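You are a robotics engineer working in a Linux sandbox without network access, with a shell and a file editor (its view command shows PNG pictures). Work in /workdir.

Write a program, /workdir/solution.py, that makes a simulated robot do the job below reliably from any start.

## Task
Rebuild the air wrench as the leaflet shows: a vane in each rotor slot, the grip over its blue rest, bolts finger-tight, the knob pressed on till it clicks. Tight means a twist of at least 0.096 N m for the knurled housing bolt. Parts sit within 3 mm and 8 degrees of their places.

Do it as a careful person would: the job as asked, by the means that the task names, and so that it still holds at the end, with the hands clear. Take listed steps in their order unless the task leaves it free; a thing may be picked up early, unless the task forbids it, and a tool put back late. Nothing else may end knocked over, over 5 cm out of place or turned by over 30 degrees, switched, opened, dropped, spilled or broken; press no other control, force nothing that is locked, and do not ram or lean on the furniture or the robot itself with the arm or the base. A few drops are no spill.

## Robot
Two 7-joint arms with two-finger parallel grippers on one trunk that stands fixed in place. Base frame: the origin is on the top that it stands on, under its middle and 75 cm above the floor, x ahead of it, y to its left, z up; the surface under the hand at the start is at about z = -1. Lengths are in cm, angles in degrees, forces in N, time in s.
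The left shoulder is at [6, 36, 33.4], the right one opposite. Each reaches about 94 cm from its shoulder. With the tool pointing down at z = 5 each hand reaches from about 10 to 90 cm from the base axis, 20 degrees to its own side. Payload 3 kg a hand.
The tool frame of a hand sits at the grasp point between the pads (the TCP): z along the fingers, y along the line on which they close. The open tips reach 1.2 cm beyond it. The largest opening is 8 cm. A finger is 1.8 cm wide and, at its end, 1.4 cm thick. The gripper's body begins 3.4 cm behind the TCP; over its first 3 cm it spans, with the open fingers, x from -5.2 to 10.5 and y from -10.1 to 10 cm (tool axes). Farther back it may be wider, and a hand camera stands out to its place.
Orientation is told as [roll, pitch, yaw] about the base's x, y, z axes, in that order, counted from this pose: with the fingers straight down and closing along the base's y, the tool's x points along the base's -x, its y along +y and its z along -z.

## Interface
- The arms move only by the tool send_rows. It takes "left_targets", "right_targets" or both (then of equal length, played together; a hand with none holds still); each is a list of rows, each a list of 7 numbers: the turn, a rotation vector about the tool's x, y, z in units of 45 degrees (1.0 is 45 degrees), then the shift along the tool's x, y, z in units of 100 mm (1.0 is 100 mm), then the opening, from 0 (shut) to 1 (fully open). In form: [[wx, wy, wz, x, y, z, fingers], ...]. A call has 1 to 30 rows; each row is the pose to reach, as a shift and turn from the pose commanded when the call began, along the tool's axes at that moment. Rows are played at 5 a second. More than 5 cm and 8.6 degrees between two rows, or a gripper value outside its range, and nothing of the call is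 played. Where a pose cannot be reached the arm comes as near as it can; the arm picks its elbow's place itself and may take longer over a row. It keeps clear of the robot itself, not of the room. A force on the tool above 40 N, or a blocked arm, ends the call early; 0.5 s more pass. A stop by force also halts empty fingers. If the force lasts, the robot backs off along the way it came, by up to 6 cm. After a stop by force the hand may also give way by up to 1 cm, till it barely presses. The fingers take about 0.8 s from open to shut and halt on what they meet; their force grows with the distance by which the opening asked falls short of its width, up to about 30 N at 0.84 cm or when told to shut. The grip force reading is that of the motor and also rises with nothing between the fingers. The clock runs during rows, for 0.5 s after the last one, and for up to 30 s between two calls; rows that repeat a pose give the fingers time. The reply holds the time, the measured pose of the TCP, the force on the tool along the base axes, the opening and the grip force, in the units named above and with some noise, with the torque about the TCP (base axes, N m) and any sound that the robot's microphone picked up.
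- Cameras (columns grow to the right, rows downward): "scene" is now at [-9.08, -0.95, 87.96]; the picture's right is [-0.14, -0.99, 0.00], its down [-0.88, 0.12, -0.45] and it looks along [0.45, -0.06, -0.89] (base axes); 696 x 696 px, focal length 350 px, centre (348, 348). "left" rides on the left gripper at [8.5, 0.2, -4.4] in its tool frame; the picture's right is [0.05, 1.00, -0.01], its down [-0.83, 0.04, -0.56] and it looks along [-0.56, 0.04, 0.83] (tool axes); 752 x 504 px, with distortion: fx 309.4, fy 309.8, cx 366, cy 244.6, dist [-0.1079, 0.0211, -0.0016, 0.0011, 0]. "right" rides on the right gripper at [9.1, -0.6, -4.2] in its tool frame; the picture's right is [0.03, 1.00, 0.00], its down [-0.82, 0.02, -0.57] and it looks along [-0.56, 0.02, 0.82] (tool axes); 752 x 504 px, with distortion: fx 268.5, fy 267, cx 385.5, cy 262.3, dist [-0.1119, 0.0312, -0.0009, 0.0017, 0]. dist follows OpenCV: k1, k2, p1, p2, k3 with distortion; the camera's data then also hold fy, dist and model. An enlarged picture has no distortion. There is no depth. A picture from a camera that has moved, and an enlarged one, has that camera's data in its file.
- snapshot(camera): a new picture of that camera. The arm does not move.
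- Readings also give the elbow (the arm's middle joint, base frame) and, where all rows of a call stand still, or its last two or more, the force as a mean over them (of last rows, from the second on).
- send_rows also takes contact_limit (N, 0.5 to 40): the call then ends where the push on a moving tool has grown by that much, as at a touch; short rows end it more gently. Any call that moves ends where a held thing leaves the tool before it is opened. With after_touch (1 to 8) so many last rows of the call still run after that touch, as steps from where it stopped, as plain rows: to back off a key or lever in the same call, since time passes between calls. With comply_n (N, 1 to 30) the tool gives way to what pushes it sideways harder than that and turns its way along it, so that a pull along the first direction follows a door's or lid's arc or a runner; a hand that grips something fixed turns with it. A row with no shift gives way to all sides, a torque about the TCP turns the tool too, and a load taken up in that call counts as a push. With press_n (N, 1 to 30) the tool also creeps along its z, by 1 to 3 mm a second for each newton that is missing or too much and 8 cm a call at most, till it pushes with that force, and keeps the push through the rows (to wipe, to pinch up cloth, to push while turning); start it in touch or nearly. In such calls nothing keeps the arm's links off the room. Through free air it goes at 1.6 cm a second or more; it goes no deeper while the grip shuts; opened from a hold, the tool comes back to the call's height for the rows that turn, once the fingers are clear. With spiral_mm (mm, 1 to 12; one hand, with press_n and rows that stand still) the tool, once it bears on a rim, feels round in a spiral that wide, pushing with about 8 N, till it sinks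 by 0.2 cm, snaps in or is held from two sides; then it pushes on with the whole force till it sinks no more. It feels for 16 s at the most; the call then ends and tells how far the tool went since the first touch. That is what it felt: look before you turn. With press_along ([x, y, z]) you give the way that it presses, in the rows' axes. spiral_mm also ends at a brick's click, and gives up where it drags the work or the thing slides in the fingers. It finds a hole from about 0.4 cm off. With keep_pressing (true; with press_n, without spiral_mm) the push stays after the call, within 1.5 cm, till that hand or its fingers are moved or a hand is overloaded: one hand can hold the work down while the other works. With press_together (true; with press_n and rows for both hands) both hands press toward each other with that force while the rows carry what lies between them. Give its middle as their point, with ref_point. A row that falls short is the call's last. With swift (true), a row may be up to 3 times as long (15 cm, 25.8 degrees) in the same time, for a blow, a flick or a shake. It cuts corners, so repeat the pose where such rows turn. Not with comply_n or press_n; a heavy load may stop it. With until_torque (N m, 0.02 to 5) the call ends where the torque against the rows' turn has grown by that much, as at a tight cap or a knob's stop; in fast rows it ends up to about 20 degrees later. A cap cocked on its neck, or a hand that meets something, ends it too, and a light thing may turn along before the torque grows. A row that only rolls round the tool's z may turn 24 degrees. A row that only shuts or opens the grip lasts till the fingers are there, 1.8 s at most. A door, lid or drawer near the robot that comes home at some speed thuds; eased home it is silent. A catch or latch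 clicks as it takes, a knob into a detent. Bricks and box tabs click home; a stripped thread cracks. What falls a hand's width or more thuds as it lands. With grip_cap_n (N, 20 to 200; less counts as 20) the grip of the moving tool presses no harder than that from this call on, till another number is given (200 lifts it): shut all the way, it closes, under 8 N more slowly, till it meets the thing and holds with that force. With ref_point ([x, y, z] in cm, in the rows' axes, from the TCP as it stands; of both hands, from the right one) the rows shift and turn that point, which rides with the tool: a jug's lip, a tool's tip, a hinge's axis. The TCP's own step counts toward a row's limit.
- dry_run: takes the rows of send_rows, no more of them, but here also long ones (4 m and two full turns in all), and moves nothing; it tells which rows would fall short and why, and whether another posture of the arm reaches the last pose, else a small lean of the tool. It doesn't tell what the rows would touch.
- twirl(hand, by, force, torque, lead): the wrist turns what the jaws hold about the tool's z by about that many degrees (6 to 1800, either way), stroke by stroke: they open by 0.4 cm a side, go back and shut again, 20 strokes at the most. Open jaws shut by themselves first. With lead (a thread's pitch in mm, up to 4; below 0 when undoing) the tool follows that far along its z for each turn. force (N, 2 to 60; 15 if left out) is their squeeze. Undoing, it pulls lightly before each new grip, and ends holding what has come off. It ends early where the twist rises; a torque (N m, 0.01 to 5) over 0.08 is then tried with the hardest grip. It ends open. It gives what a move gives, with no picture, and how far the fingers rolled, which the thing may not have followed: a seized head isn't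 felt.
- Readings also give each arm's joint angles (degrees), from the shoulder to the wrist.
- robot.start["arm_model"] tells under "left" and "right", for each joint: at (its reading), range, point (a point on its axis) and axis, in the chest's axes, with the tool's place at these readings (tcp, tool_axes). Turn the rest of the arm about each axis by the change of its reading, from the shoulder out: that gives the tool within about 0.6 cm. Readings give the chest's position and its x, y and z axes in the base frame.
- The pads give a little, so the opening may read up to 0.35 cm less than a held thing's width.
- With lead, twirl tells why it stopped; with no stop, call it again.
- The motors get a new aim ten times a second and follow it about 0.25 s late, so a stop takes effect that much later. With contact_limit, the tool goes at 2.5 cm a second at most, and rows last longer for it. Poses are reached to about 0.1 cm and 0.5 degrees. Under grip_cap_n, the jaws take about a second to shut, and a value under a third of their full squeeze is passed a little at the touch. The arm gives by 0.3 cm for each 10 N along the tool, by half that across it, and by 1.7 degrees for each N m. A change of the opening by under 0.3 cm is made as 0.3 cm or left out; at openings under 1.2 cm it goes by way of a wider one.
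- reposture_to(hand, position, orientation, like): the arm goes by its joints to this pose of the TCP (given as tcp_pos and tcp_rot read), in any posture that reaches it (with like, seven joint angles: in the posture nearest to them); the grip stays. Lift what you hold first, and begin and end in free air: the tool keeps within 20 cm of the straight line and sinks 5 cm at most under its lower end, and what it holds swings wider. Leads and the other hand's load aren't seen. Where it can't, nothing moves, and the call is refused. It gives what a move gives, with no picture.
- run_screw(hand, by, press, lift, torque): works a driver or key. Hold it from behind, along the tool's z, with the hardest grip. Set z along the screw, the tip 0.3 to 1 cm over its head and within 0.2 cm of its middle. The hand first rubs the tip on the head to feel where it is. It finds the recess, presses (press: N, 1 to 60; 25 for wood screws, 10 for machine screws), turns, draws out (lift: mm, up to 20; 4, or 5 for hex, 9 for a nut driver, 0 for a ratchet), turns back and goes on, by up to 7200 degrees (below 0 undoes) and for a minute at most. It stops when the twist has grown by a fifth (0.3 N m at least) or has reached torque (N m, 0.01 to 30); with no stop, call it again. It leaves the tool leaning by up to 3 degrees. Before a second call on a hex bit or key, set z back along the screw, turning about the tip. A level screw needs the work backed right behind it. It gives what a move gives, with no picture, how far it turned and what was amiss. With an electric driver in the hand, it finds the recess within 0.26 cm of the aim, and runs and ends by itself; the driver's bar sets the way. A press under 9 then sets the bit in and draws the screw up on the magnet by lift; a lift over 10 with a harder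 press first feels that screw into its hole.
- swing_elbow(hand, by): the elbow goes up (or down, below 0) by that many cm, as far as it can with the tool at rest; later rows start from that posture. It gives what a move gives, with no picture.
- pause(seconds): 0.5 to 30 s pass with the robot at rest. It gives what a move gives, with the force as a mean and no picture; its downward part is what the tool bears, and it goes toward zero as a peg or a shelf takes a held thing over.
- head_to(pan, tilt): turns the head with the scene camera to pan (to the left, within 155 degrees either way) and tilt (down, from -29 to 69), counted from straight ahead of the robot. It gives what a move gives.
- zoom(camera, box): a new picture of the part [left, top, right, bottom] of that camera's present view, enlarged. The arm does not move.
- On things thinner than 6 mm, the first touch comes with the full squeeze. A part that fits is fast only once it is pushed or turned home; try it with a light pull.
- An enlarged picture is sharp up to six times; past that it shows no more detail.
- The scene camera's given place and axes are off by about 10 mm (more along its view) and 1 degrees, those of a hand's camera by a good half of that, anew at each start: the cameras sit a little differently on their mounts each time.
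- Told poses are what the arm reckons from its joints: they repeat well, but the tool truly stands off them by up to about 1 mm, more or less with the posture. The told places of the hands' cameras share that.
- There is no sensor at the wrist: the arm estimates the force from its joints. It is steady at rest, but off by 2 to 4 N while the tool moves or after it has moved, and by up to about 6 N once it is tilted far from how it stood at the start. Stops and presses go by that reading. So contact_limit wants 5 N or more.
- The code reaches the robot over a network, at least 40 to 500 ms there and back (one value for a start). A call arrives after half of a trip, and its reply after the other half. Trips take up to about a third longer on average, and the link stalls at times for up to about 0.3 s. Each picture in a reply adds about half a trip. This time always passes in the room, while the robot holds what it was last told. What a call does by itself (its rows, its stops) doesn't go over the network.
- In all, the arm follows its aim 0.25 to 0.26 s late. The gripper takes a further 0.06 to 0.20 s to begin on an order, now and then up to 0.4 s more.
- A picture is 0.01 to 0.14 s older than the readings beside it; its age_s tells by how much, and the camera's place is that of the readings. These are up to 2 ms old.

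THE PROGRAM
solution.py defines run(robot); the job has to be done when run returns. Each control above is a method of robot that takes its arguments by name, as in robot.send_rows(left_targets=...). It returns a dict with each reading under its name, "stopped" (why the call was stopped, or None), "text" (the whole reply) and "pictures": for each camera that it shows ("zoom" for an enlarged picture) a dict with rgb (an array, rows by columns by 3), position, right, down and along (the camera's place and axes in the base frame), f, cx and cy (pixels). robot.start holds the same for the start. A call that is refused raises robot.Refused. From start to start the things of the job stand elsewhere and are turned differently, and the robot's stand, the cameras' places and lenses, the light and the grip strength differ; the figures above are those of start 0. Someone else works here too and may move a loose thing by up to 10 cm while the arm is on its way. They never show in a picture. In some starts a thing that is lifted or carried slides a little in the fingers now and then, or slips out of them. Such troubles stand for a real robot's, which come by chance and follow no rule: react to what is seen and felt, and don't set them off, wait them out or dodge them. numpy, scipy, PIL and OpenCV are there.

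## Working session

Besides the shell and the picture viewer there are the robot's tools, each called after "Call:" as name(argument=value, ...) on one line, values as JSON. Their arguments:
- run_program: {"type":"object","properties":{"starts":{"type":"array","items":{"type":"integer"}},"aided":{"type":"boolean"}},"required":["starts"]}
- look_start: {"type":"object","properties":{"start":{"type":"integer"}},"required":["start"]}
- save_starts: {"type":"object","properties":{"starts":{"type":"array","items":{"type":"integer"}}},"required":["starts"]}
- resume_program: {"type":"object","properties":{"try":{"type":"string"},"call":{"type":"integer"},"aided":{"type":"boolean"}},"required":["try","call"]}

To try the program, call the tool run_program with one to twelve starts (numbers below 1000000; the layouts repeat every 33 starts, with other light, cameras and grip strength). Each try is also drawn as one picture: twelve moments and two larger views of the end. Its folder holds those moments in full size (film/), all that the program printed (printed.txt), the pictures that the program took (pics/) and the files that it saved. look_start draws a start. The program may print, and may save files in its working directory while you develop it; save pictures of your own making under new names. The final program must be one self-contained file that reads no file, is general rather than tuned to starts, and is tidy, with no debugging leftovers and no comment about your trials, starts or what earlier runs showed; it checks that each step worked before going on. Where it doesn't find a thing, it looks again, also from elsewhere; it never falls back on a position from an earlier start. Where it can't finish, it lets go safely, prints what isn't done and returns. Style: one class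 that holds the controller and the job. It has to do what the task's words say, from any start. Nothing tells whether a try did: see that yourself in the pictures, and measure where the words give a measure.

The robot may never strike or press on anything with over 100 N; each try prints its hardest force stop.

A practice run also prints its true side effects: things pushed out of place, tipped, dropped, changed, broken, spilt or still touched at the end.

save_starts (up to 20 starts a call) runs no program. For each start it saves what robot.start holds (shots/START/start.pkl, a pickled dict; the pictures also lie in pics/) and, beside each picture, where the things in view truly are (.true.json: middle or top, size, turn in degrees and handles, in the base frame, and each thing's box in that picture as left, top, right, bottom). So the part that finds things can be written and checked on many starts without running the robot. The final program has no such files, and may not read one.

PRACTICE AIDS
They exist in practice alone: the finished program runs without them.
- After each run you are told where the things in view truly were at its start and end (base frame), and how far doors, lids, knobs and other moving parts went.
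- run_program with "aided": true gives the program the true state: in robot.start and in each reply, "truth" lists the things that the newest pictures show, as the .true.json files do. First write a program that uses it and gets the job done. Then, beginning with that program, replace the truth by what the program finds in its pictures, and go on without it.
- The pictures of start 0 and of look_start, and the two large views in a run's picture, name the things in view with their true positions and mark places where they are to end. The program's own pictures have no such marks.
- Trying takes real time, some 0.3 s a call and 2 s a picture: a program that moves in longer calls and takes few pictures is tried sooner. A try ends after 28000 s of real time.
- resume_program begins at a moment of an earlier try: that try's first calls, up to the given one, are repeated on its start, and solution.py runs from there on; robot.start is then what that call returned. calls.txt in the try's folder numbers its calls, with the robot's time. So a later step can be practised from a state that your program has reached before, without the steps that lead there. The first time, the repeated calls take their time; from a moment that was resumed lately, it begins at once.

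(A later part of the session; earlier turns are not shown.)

```bash
cd /workdir; wc -l src/*.py; cat src/a_geometry.py
```

```text
  174 src/a_geometry.py
  242 src/b_parts.py
  404 src/c_vision.py
  396 src/d_robot.py
  548 src/e_job.py
 1764 total
"""Rebuilds the air wrench in the order of its leaflet.

Every part is known by its shape. The shapes are found in the pictures by their edges, picked up
with a grip that suits both the bench and the seat, measured again in the hand by two cameras,
lowered by touch and looked at once more. Lengths are in cm, angles in degrees.
"""
from types import SimpleNamespace as Record

import cv2
import numpy as np
from numpy.linalg import inv, norm
from scipy.ndimage import gaussian_filter1d, maximum_filter1d
from scipy.optimize import least_squares
from scipy.spatial.transform import Rotation


# ---------------------------------------------------------------- poses

def pose(x=0.0, y=0.0, z=0.0, yaw=0.0, pitch=0.0, roll=0.0):
    T = np.eye(4)
    T[:3, :3] = Rotation.from_euler('xyz', [roll, pitch, yaw], degrees=True).as_matrix()
    T[:3, 3] = x, y, z
    return T


def twist(shift, turn):
    T = pose(*shift)
    T[:3, :3] = Rotation.from_rotvec(np.radians(turn)).as_matrix()
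    return T


def turn_of(T):
    return np.degrees(Rotation.from_matrix(T[..., :3, :3]).as_rotvec())


def yaw_of(T):
    return np.degrees(np.arctan2(T[..., 1, 0] - T[..., 0, 1], T[..., 0, 0] + T[..., 1, 1]))


def lean_of(T):
    return np.degrees(np.arccos(np.clip(T[..., 2, 2], -1, 1)))


def wrap(angle, period=360):
    return (angle + period / 2) % period - period / 2


def raised(T, height):
    T = T.copy()
    T[..., 2, 3] += height
    return T


def between(A, B, share):
    step = inv(A) @ B
    return A @ twist(share * step[:3, 3], share * turn_of(step))


def apply(T, points):
    points = np.asarray(points, float)
    if T.ndim == 2:
        return points @ T[:3, :3].T + T[:3, 3]
    return points @ T[:, :3, :3].transpose(0, 2, 1) + T[:, None, :3, 3]


def miss(T, goal, point):
    """How far sideways a point that rides on T is from where it would be at the goal; turns count too."""
    off = T @ inv(goal)
    return max(norm((apply(off, point) - point)[:2]), norm(turn_of(off)) / 14)


def alike(A, B):
    return abs(A - B)[:3, :3].max() < 0.35 and norm((A - B)[:3, 3]) < 10


def unit(v):
    return v / (norm(v, axis=-1, keepdims=True) + 1e-12)


def polar(radius, angle):
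    return radius * np.cos(np.radians(angle)), radius * np.sin(np.radians(angle))


# ---------------------------------------------------------------- shapes
# A shape tells which points lie in it and lists its edges as rows of point, direction and
# radius. A row with a radius lies on an axis and stands for the outline of the drum around it.

def circle(radius, z, at=(0, 0)):
    x, y = polar(1, np.linspace(0, 360, int(20 + 18 * radius), endpoint=False))
    return np.c_[at[0] + radius * x, at[1] + radius * y, z + 0 * x, -y, x, 0 * x, 0 * x]


def line(a, b, radius=0.0, spacing=0.35):
    a, b = np.array(a, float), np.array(b, float)
    count = int(1.5 + norm(b - a) / spacing)
    points = a + (np.arange(count)[:, None] + 0.5) / count * (b - a)
    return np.c_[points, np.tile([*unit(b - a), radius], (count, 1))]


def lathe(*profile, at=(0, 0)):
    """A turned shape, from (radius, z) pairs that run upward."""
    radii, heights = np.array(profile, float).T
    edges = [circle(r, z, at) for r, z in profile]
    for (r, low), (r_next, high) in zip(profile, profile[1:]):
        if r == r_next:
            edges += [line((*at, low), (*at, high), side * r, 0.15) for side in (-1, 1)]

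    def has(P):
        return (P[:, 0] - at[0]) ** 2 + (P[:, 1] - at[1]) ** 2 < np.interp(P[:, 2], heights, radii, 0, 0) ** 2
    return Record(has=has, edges=np.vstack(edges))


def prism(outline, low, high, frame=np.eye(4), spacing=0.35):
    outline = np.array(outline, float)
    corner, grain = outline.min(0) - 0.1, np.ptp(outline, axis=0).max() / 1500
    stencil = np.zeros(((outline.max(0) + 0.1 - corner) / grain).astype(int)[::-1], np.uint8)
    cv2.fillPoly(stencil, [((outline - corner) / grain).astype(np.int32)], 1)
    edges = np.vstack([line(*ends, spacing=spacing) for a, b in zip(outline, np.roll(outline, -1, 0))
                       for ends in (((*a, low), (*b, low)), ((*a, high), (*b, high)), ((*a, low), (*a, high)))])
    edges[:, :6] = np.c_[apply(frame, edges[:, :3]), edges[:, 3:6] @ frame[:3, :3].T]

    def has(P):
        P = apply(inv(frame), P)
        u, v = np.clip((P[:, :2] - corner) / grain, 0, np.array(stencil.shape[::-1]) - 1).astype(int).T
        return (stencil[v, u] > 0) & (P[:, 2] >= low) & (P[:, 2] <= high)
    return Record(has=has, edges=edges)


def box(x0, x1, y0, y1, z0, z1, spacing=0.35):
    return prism([(x0, y0), (x1, y0), (x1, y1), (x0, y1)], z0, z1, spacing=spacing)


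def solid(add=(), cut=(), paint=(), rough=()):
    """Joins shapes. Painted lines count as edges; rough shapes take up room but give no edges."""
    corners = np.vstack([s.edges[:, :3] for s in (*add, *rough)])
    low, high = corners.min(0) - 0.2, corners.max(0) + 0.2

    def has(points):
        inside = ((points > low) & (points < high)).all(-1)
        P = points[inside]
        filled = np.any([s.has(P) for s in (*add, *rough)], 0)
        for s in cut:
            filled &= ~s.has(P)
        inside[inside] = filled
        return inside

    edges = np.vstack([np.zeros((0, 7))] + [s.edges for s in (*add, *cut)])
    a = unit(np.cross(edges[:, 3:6], (0.31, 0.17, 0.93)))
    b = np.cross(edges[:, 3:6], a)
    x, y = polar(0.02, np.arange(0, 360, 10)[:, None, None])
    filled = has(edges[:, :3] + x * a + y * b).mean(0)
    sharp = (filled > 0.1) & (filled < 0.92) & (abs(filled - 0.5) > 0.07)
    grid = np.stack(np.meshgrid(*(np.arange(p, q, 0.17) for p, q in zip(low, high))), -1)
    full = has(grid)
    skin = full & ~np.all([np.roll(full, s, axis) for s in (-1, 1) for axis in range(3)], 0)
    return Record(has=has, edges=np.vstack([edges[sharp | (edges[:, 6] != 0)], *paint]),
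                  skin=np.vstack([grid[skin], edges[sharp, :3]]))


def seen_edges(shape, T, eye, hiders=(), every=1):
    """The edge points of a shape at T that can be seen from the eye, with their directions."""
    edges = shape.edges[::every]
    own_eye = apply(inv(T), eye)
    out = unit(np.cross(edges[:, 3:6], own_eye - edges[:, :3])) * np.sign(edges[:, 6:])
    P = edges[:, :3] + abs(edges[:, 6:]) * out
    seen = (edges[:, 6] == 0) | (shape.has(P - 0.02 * out) & ~shape.has(P + 0.02 * out))
    steps = np.r_[0.04, 0.08, np.arange(0.13, 2, 0.1), np.arange(2, 13, 0.25)][:, None, None]
    seen &= ~shape.has(P + steps * unit(own_eye - P)).any(0)
    P, directions = apply(T, P[seen]), edges[seen, 3:6] @ T[:3, :3].T
    for other in hiders:
        Q, other_eye = apply(inv(other.pose), P), apply(inv(other.pose), eye)
        seen = ~other.kind.shape.has(Q + steps[4:] * unit(other_eye - Q)).any(0)
        P, directions = P[seen], directions[seen]
    return P, directions
```

```bash
cd /workdir; cat src/b_parts.py
```

```text
# ---------------------------------------------------------------- the parts

def chamfered(radius, low, high, chamfer, at=(0, 0)):
    ends = radius - chamfer
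    return lathe((ends, low), (radius, low + abs(chamfer)), (radius, high - abs(chamfer)), (ends, high), at=at)


def drum(radius, low, high, at=(0, 0)):
    return lathe((radius, low), (radius, high), at=at)


def ring(radius, z):
    return circle(radius, z)[::2, :3]


def lying(radius, length):
    return pose(-length / 2, 0, radius, pitch=90)


def kind(name, shape, colours, period=0, rests=(), roughness=0.0, reversible=False):
    """period: the turn after which the part looks the same again, 0 if it is round."""
    return Record(name=name, shape=shape, colours=colours, period=period, rests=[np.eye(4), *rests], roughness=roughness,
                  reversible=reversible, height=shape.skin[:, 2].max())


PIN_AT = (2.42, 0)
BOLTS_AT = [polar(3.555, a) for a in (0, 120, 240)]
LOBES = [polar(4.25 if abs(a) < 5 else 3.41, a + third)
         for third in (0, 120, 240) for a in (-4.4, 4.4, 22.2, 41, 60, 79, 97.8)]
SLOTTED = [apply(pose(yaw=a), (x, y, 0))[:2] for a in range(0, 360, 60)
           for x, y in [(1.984, -0.25), (0.862, -0.25), (0.862, 0.25), (1.984, 0.25), polar(2, 22), polar(2, 38)]]
BLADE = [(0.4, 0), (0.5, 0.1), (0.5, 4.2), (0.4, 4.3), (-0.4, 4.3), (-0.5, 4.2), (-0.5, 0.1), (-0.4, 0)]
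NOSE_HEIGHT = 6.07

NOSE = kind('nose', solid(
    [prism(LOBES, -1.1, 0)],
    [drum(2.85, -0.3, 0), drum(1.42, -1.1, -0.3), drum(0.7, -4, -1.1), drum(0.207, -1.1, -0.3, PIN_AT),
     *(drum(0.29, -1.1, 0, at) for at in BOLTS_AT)],
    rough=[drum(3.1, -2.4, -1.1), box(-13.6, 6.1, -5.1, 5.1, -6.07, -5.28), box(-2.3, 2.3, -4.3, 4.3, -5.3, -2.2),
           box(-11.8, -9.2, -1.6, 1.6, -5.3, 2), *(drum(0.6, -5.3, -4.8, (x, y)) for x in (-12.5, 5) for y in (-4, 4))]),
    dict(steel=ring(2.2, -0.3), blue=[(x, y, -5.3) for x in (-9.5, -8, -6.5) for y in (-3.5, 0, 3.5)]), period=360)
NOSE.rests = [pose(z=NOSE_HEIGHT)]
RACK = kind('rack', solid([box(-10.5, 10.5, -1, 1, 0.6, 2.32), box(-11.26, 11.26, -1.75, 1.75, 0, 0.6)]), {}, period=180)
BLOCK = kind('block', solid([box(-11.3, 11.3, -2.5, 2.5, 0, 3)]), {}, period=180)

PIN = kind('pin', solid([chamfered(0.2, 0, 6.6, 0.1)]), {}, rests=[lying(0.2, 6.6)], reversible=True)
BEARING = kind('bearing', solid([chamfered(1.4, 0, 0.8, 0.083)], [chamfered(0.6, 0, 0.8, -0.083)],
                                paint=[circle(0.87, 0.81), circle(1.136, 0.81)]),
               dict(red=ring(1, 0.8), steel=ring(0.3, 0.8)), reversible=True)
FRONT = kind('front plate', solid([drum(2.8, 0, 0.8)], [drum(0.636, 0, 0.8), drum(0.22, 0, 0.8, PIN_AT)]),
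             dict(yellow=ring(1.8, 0.8)), period=360, reversible=True)
ROTOR = kind('rotor', solid([prism(SLOTTED, 2.15, 6.45, spacing=0.25), chamfered(0.585, 0, 8.05, 0.18)]),
             dict(steel=ring(1.5, 6.45)), period=60, rests=[lying(2, 8.05) @ pose(yaw=a) for a in (0, 30)])
CYLINDER = kind('cylinder', solid([drum(2.8, 0, 4.4)], [drum(2.27, 0, 4.4, (-0.22, 0)), drum(0.224, 0, 4.4, PIN_AT)]),
                dict(dark=ring(1.5, 4.4)), period=360, rests=[lying(2.8, 4.4)], reversible=True)
VANE = kind('vane', solid([prism(BLADE, -0.125, 0.125, pose(roll=90), spacing=0.16)]),
            dict(orange=[(x, 0, z) for x in (-0.25, 0, 0.25) for z in (3.6, 4, 4.25)]), period=180,
            rests=[pose(0, 2.15, 0.125, roll=90)], reversible=True)
REAR = kind('rear plate', solid(
    [drum(2.8, 0, 0.8), drum(1.85, 0.8, 1.6)],
    [lathe((1.42, 0.8), (1.42, 1.5), (1.52, 1.6)), drum(0.636, 0, 0.8), drum(0.221, 0, 0.8, PIN_AT)]),
    dict(steel=ring(2.3, 0.8)), period=360, rests=[lying(2.8, 1.6)])
HOUSING = kind('housing', solid(
    [prism(LOBES, 0, 6.6)], [drum(2.83, 0, 6.6), *(drum(0.275, 0, 6.6, at) for at in BOLTS_AT)],
    rough=[box(-6.3, -3.3, -1.5, 1.5, 1, 5.8), box(-14, -6.3, -1.6, 1.6, 1.9, 5.4), box(-16.6, -14, -0.7, 0.7, 2.9, 4.3)]),
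    dict(teal=ring(3.1, 6.6), dark=[(x, 0, 4.2) for x in (-8, -9.5, -11, -12.5)]), period=360)
HOUSING.rests = [pose(z=0.3, pitch=-5)]
COVER = kind('cover', solid(
    [prism(LOBES, 0, 0.6), lathe((1.3, 0.6), (1.3, 1.5), (1.2, 1.6)), lathe((0.4, 1.6), (0.4, 2.45), (0.285, 2.6))],
    [drum(0.289, 0, 0.6, at) for at in BOLTS_AT]), dict(dark=ring(2.6, 0.6)), period=120)
BOLT = kind('bolt', solid([chamfered(0.24, 0, 8.1, 0.1), lathe((0.67, 8), (0.67, 9.69), (0.56, 9.8))]), {},
            rests=[pose(-4.9, 0, 0.24, pitch=87)], roughness=0.15)
KNOB = kind('knob', solid([lathe((1.173, 0), (1.173, 1.43), (1.03, 1.6))]), dict(red=[*ring(0.7, 1.6), *ring(0.2, 1.6)]),
            rests=[lying(1.2, 1.6)], roughness=0.2)
THIN = PIN, BOLT, VANE
KEYED = FRONT, REAR, CYLINDER, ROTOR

BASE_PLATES = kind('base plates', solid(
    rough=[box(-4, 15.9, y, y + 20, -1, 0.1) for y in (-46, 26)],
    paint=[line((15.9, 26 * side, 0), (x, y * side, 0)) for side in (-1, 1) for x, y in ((0, 26), (15.9, 40))]), {})


# ---------------------------------------------------------------- the hands and their grips
# A hand's frame has z up the wrist, the fingers closing along y and the camera on the side of -x.

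TOOL_AXES = np.array([-1, 1, -1])
FINGER = kind('finger', solid(rough=[prism([(0, -1.2), (1.45, -1.2), (1.6, 0.6), (2.7, 2.6), (2.7, 3.4), (0, 3.4)],
                                           -0.92, 0.92, pose(yaw=90, roll=90))]), {})
PALM = kind('palm', solid(rough=[
    prism([(-2, 3.4), (2, 3.4), (3.2, 6.4), (3.2, 10.5), (-3.2, 10.5), (-3.2, 6.4)], -10.3, 10.3, pose(roll=90)),
    box(2, 5.3, -1.8, 1.8, 3.9, 10)]), {})


def thinned(points, grain):
    """One point for each cell of that size: the lowest."""
    points = points[np.argsort(points[:, 2])]
    return points[np.unique((points / grain).round(), axis=0, return_index=True)[1]]


def lattice(xs, ys, zs):
    return np.stack(np.meshgrid(xs, ys, zs), -1).reshape(-1, 3)


FINGER_POINTS = np.array([(x, y, z) for x in np.linspace(-0.9, 0.9, 7) for z in np.arange(-1.2, 3.4, 0.4)
                          for y in np.linspace(0, np.interp(z, (-1.2, 0.6, 2.6), (1.45, 1.6, 2.7)), 6)])
PALM_POINTS = np.vstack([thinned(PALM.shape.skin[PALM.shape.skin[:, 2] < 9.5], 0.6),
                         *(lattice(np.arange(x, -7, 0.6), np.arange(-3, 3.1, 0.6), z) for x, z in ((-11, 3.4), (-11.8, 6), (-11.8, 9))),
                         *(circle(5.8, z)[::4, :3] for z in range(10, 34, 3))])
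SLIDES = sorted(lattice((0, -0.6, 0.6), (0, -0.6, 0.6, -1.2, 1.2, -1.8), np.arange(-45, 46, 9)),
                key=lambda slide: norm(slide / (0.7, 0.9, 14)))


def finger_points(gap):
    one = FINGER_POINTS + (0, gap / 2, 0)
    return np.vstack([one, one * (1, -1, 1)])


def grip(at, width, bite, yaws=None, cost=0.0):
    """A pinch about a point of the part, or a height on its axis. That point lies `bite` above the fingertips."""
    return Record(at=at if np.ndim(at) else (0, 0, at), width=width, bite=bite, yaws=yaws, cost=cost,
                  opening=np.clip(width + 0.9, 1.4, 8))


def handling(kind, drop, rim, *grips, fallen):
    """drop: from how high over its seat the part may be let go. rim: how far off its axis it may be pressed."""
    kind.drop, kind.rim, kind.grips, kind.fallen_grips = drop, rim, grips, fallen


ENDS, FACES, EDGES = 'ends', (0, 180), (90, 270)
handling(PIN, 0.3, 0, grip(4.6, 0.4, 1.0), grip(5.95, 0.4, 0.75, cost=1),
         fallen=[grip(5.9, 0.4, 0.2), grip(4.6, 0.4, 0.2, cost=0.5), grip(3.3, 0.4, 0.2), grip(3.3, 6.6, 0.2, ENDS, 2)])
handling(BEARING, 0.66, 0, grip(0.62, 2.8, 0.17), fallen=[grip(0.4, 2.8, 0.3), grip(0.4, 0.8, 0.3, ENDS)])
handling(FRONT, 0.7, 1.4, grip(0.55, 5.6, 0.25), fallen=[grip(0.4, 5.6, 0.5), grip(0.4, 0.8, -1, ENDS)])
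handling(ROTOR, 0.3, 0, grip(5.6, 4, 0.8), grip(7.5, 1.17, 0.7, cost=0.5),
         fallen=[grip(5.6, 4, 1.1), grip(4.3, 4, 1.1, cost=0.5), grip(7.4, 1.17, 0.9, cost=0.5), grip(1, 1.17, 0.8, cost=1),
                 grip(4.3, 4, 0.5, cost=2)])
handling(CYLINDER, 0.3, 2.6, grip(3.6, 5.6, 0.8), fallen=[grip(3.2, 5.6, 1), grip(2.2, 4.4, 0, ENDS)])
handling(VANE, 3.1, 0.4, *(grip((x, 0, 3.85), 0.25, 0.45, FACES) for x in (-0.4, 0.4)),
         fallen=[grip(3.9, 1, 0.125, EDGES), grip(3, 1, 0.125, EDGES), grip(2.15, 1, 0.125, EDGES), grip(2.15, 4.3, 0.125, ENDS, 1),
                 grip(3.8, 0.25, 0.45, FACES), grip(2.15, 0.25, 0.3, FACES)])
handling(REAR, 0.3, 1.6, grip(1.27, 3.7, 0.33), grip(0.52, 5.6, 0.28, cost=0.3), fallen=[grip(0.4, 5.6, 0.7), grip(1.2, 3.7, 0.4)])
handling(HOUSING, 1.3, 3.2, grip((-4.9, 0, 4.4), 3, 0.9, (180,)), grip((-4.9, 0, 4.4), 3, 0.9, (0,), cost=5),
         grip((-3.05, 0, 6.3), 0.72, 0.33, EDGES, cost=3),
         fallen=[grip((-4.9, 0, 3.4), 3, 0.9, FACES), grip((-5.3, 0, 3.4), 4.8, 0.8, ENDS), grip((-9, 0, 3.6), 3.2, 0.9, FACES, 3)])
handling(COVER, 0.1, 0, grip(1.25, 2.6, 0.38), grip(2.2, 0.8, 0.35, cost=1.5),
         fallen=[grip(1.3, 2.6, 0.4), grip(2.2, 0.8, 0.5, cost=1),
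                 *(grip((*polar(0.42, a), 0.3), 7.6, 0.5, (a + 90, a + 270), 3) for a in (0, 120, 240))])
handling(BOLT, 0.5, 0, grip(9, 1.38, 0.7),
         fallen=[grip(8.9, 1.38, 0.6), *(grip(z, 0.48, 0.25, cost=2) for z in (6.5, 4, 1))])
handling(KNOB, 0.7, 0, grip(1, 2.35, 0.6), fallen=[grip(0.8, 2.35, 0.7), grip(0.8, 1.6, 0.6, ENDS, 1)])


def holds(part, finely=False):
    """Ways in which a hand fits on the part from above: for each grip, poses of the hand in the part's frame."""
    fallen, up = lean_of(part.pose) > 20, part.pose[2, :3]
    tilts = range(-55, 56, 5) if finely or fallen else (0, 10, -10, 20, -20, 30, -30, 45, -45, 55, -55)
    shifts = [pose(aside) for aside in ((0, -0.3, 0.3) if finely else (0,))]
    for g in part.kind.fallen_grips if fallen else part.kind.grips:
        if g.yaws is ENDS:
            turned = [pose(*g.at, roll=roll) for roll in (-90, 90)]
        else:
            level = fallen * np.degrees(np.arctan2(up[1], up[0]))
            turned = [pose(*g.at, yaw) for yaw in g.yaws or level + np.arange(0, 360, 5 if finely else 10)]
        if fallen:
            turned = [T @ pose(pitch=np.degrees(np.arctan2(up @ T[:3, 0], up @ T[:3, 2]))) for T in turned]
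            tilted = [pose(z=-g.bite, pitch=tilt) @ shift @ pose(-np.clip(tilt / 20, -0.9, 0.9), 0, 1.2)
                      for tilt in tilts for shift in ([np.eye(4)] if tilt else [pose(x) for x in (0, -0.6, 0.6)])]
        else:
            tilted = [pose(pitch=tilt) @ shift @ pose(-0.4 * np.sign(tilt) * (g.bite < 0.42), 0, 1.2 - g.bite)
                      for tilt in tilts for shift in shifts]
        poses = (np.array(turned)[:, None] @ tilted).reshape(-1, 4, 4)
        bulk = np.vstack([finger_points(g.width + 0.3), PALM_POINTS[::3] - (0, 0, 0.3)])
        yield g, np.reshape([T for T in poses[upright(part.pose @ poses)] if not part.kind.shape.has(apply(T, bulk)).any()], (-1, 4, 4))


def upright(poses):
    return (lean_of(poses) < 57) & (abs(poses[:, 2, 1]) < 0.5)


def squared(held, g):
    """How a part comes to lie in the hand as the flat pads close on it."""
    if g.yaws is ENDS:
        across = held[:3, 2]
    else:
        across = held[:3, :3] @ pose(yaw=g.yaws[0])[:3, 1] if g.yaws else unit((0, 1, 0) - held[1, 2] * held[:3, 2])
    pinch = apply(held, g.at)
    return twist(pinch * (1, 0, 1), np.degrees(np.cross(across, (0, np.sign(across[1]), 0)))) @ pose(*-pinch) @ held


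def standoff(grasp):
    return raised(grasp @ pose(z=4), 2)


def wrist_state(hand, H):
    """How far the wrist is from the shoulder, how far it is bent back, and the yaw that the last joint has in mid-range."""
    up = H[..., :3, 2]
    flange = H[..., :3, 3] + 21 * up - hand.shoulder
    wrist = flange - 8.8 * unit(flange - (flange * up).sum(-1, keepdims=True) * up)
    span = norm(wrist, axis=-1)
    forearm = np.arccos(np.minimum((span ** 2 + 476) / (78.6 * span), 1)) - np.arcsin(wrist[..., 2] / span)
    bend = np.degrees(forearm - np.arcsin(0.999 * (up * unit(flange * (1, 1, 0))).sum(-1))) - 78
    return span, bend, np.degrees(np.arctan2(flange[..., 1], flange[..., 0])) - 45 * hand.side


def strain(hand, H):
    """How awkward poses are for an arm; infinite where they are out of its reach."""
    span, bend, easy_yaw = wrist_state(hand, H)
    swing = abs(wrap(yaw_of(H) - easy_yaw))
    cost = (swing / 135) ** 4 + (span - np.clip(span, 28, 64)) ** 2 / 25 + (lean_of(H) / 28) ** 2 + np.clip(bend - 10, 0, 45) ** 2 / 300
    room = norm((H[..., :3, 3] + 24 * H[..., :3, 2] - hand.shoulder * (1, -1, 1))[..., :2], axis=-1)
    cost += np.maximum(27 - room, 0) / 3
    return np.where((span > 22.3) & (span < 70.5) & (swing < 156) & (room > 14), cost, np.inf)


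# ---------------------------------------------------------------- heights over the bench

MAP_CORNER, MAP_CELL, MAP_SIZE = np.array([-20, -90]), 0.15, (720, 1200)
MARGINS = 0, 0.4, 0.9, 1.6
WALL = 99


def map_cells(points):
    cells = np.clip((points[..., :2] - MAP_CORNER) / MAP_CELL, 0, np.array(MAP_SIZE) - 1).astype(int)
    return cells[..., 0], cells[..., 1]


def stamp(heights, points):
    np.maximum.at(heights, map_cells(points), points[:, 2])


def shortfall(heights, poses, points):
    """By how much each pose has to rise before all its points are above the map."""
    P = apply(poses, points)
    return (heights[map_cells(P)] - P[..., 2]).max(-1)


def hand_shortfalls(relief, poses, gap):
    """The same for a whole hand: with no margin to the sides, a small one and a wide one."""
    return np.array([np.maximum(shortfall(relief[k], poses, finger_points(gap)),
                                shortfall(relief[k + 1], poses, PALM_POINTS) + 0.2 + 0.3 * k) for k in range(3)])
```

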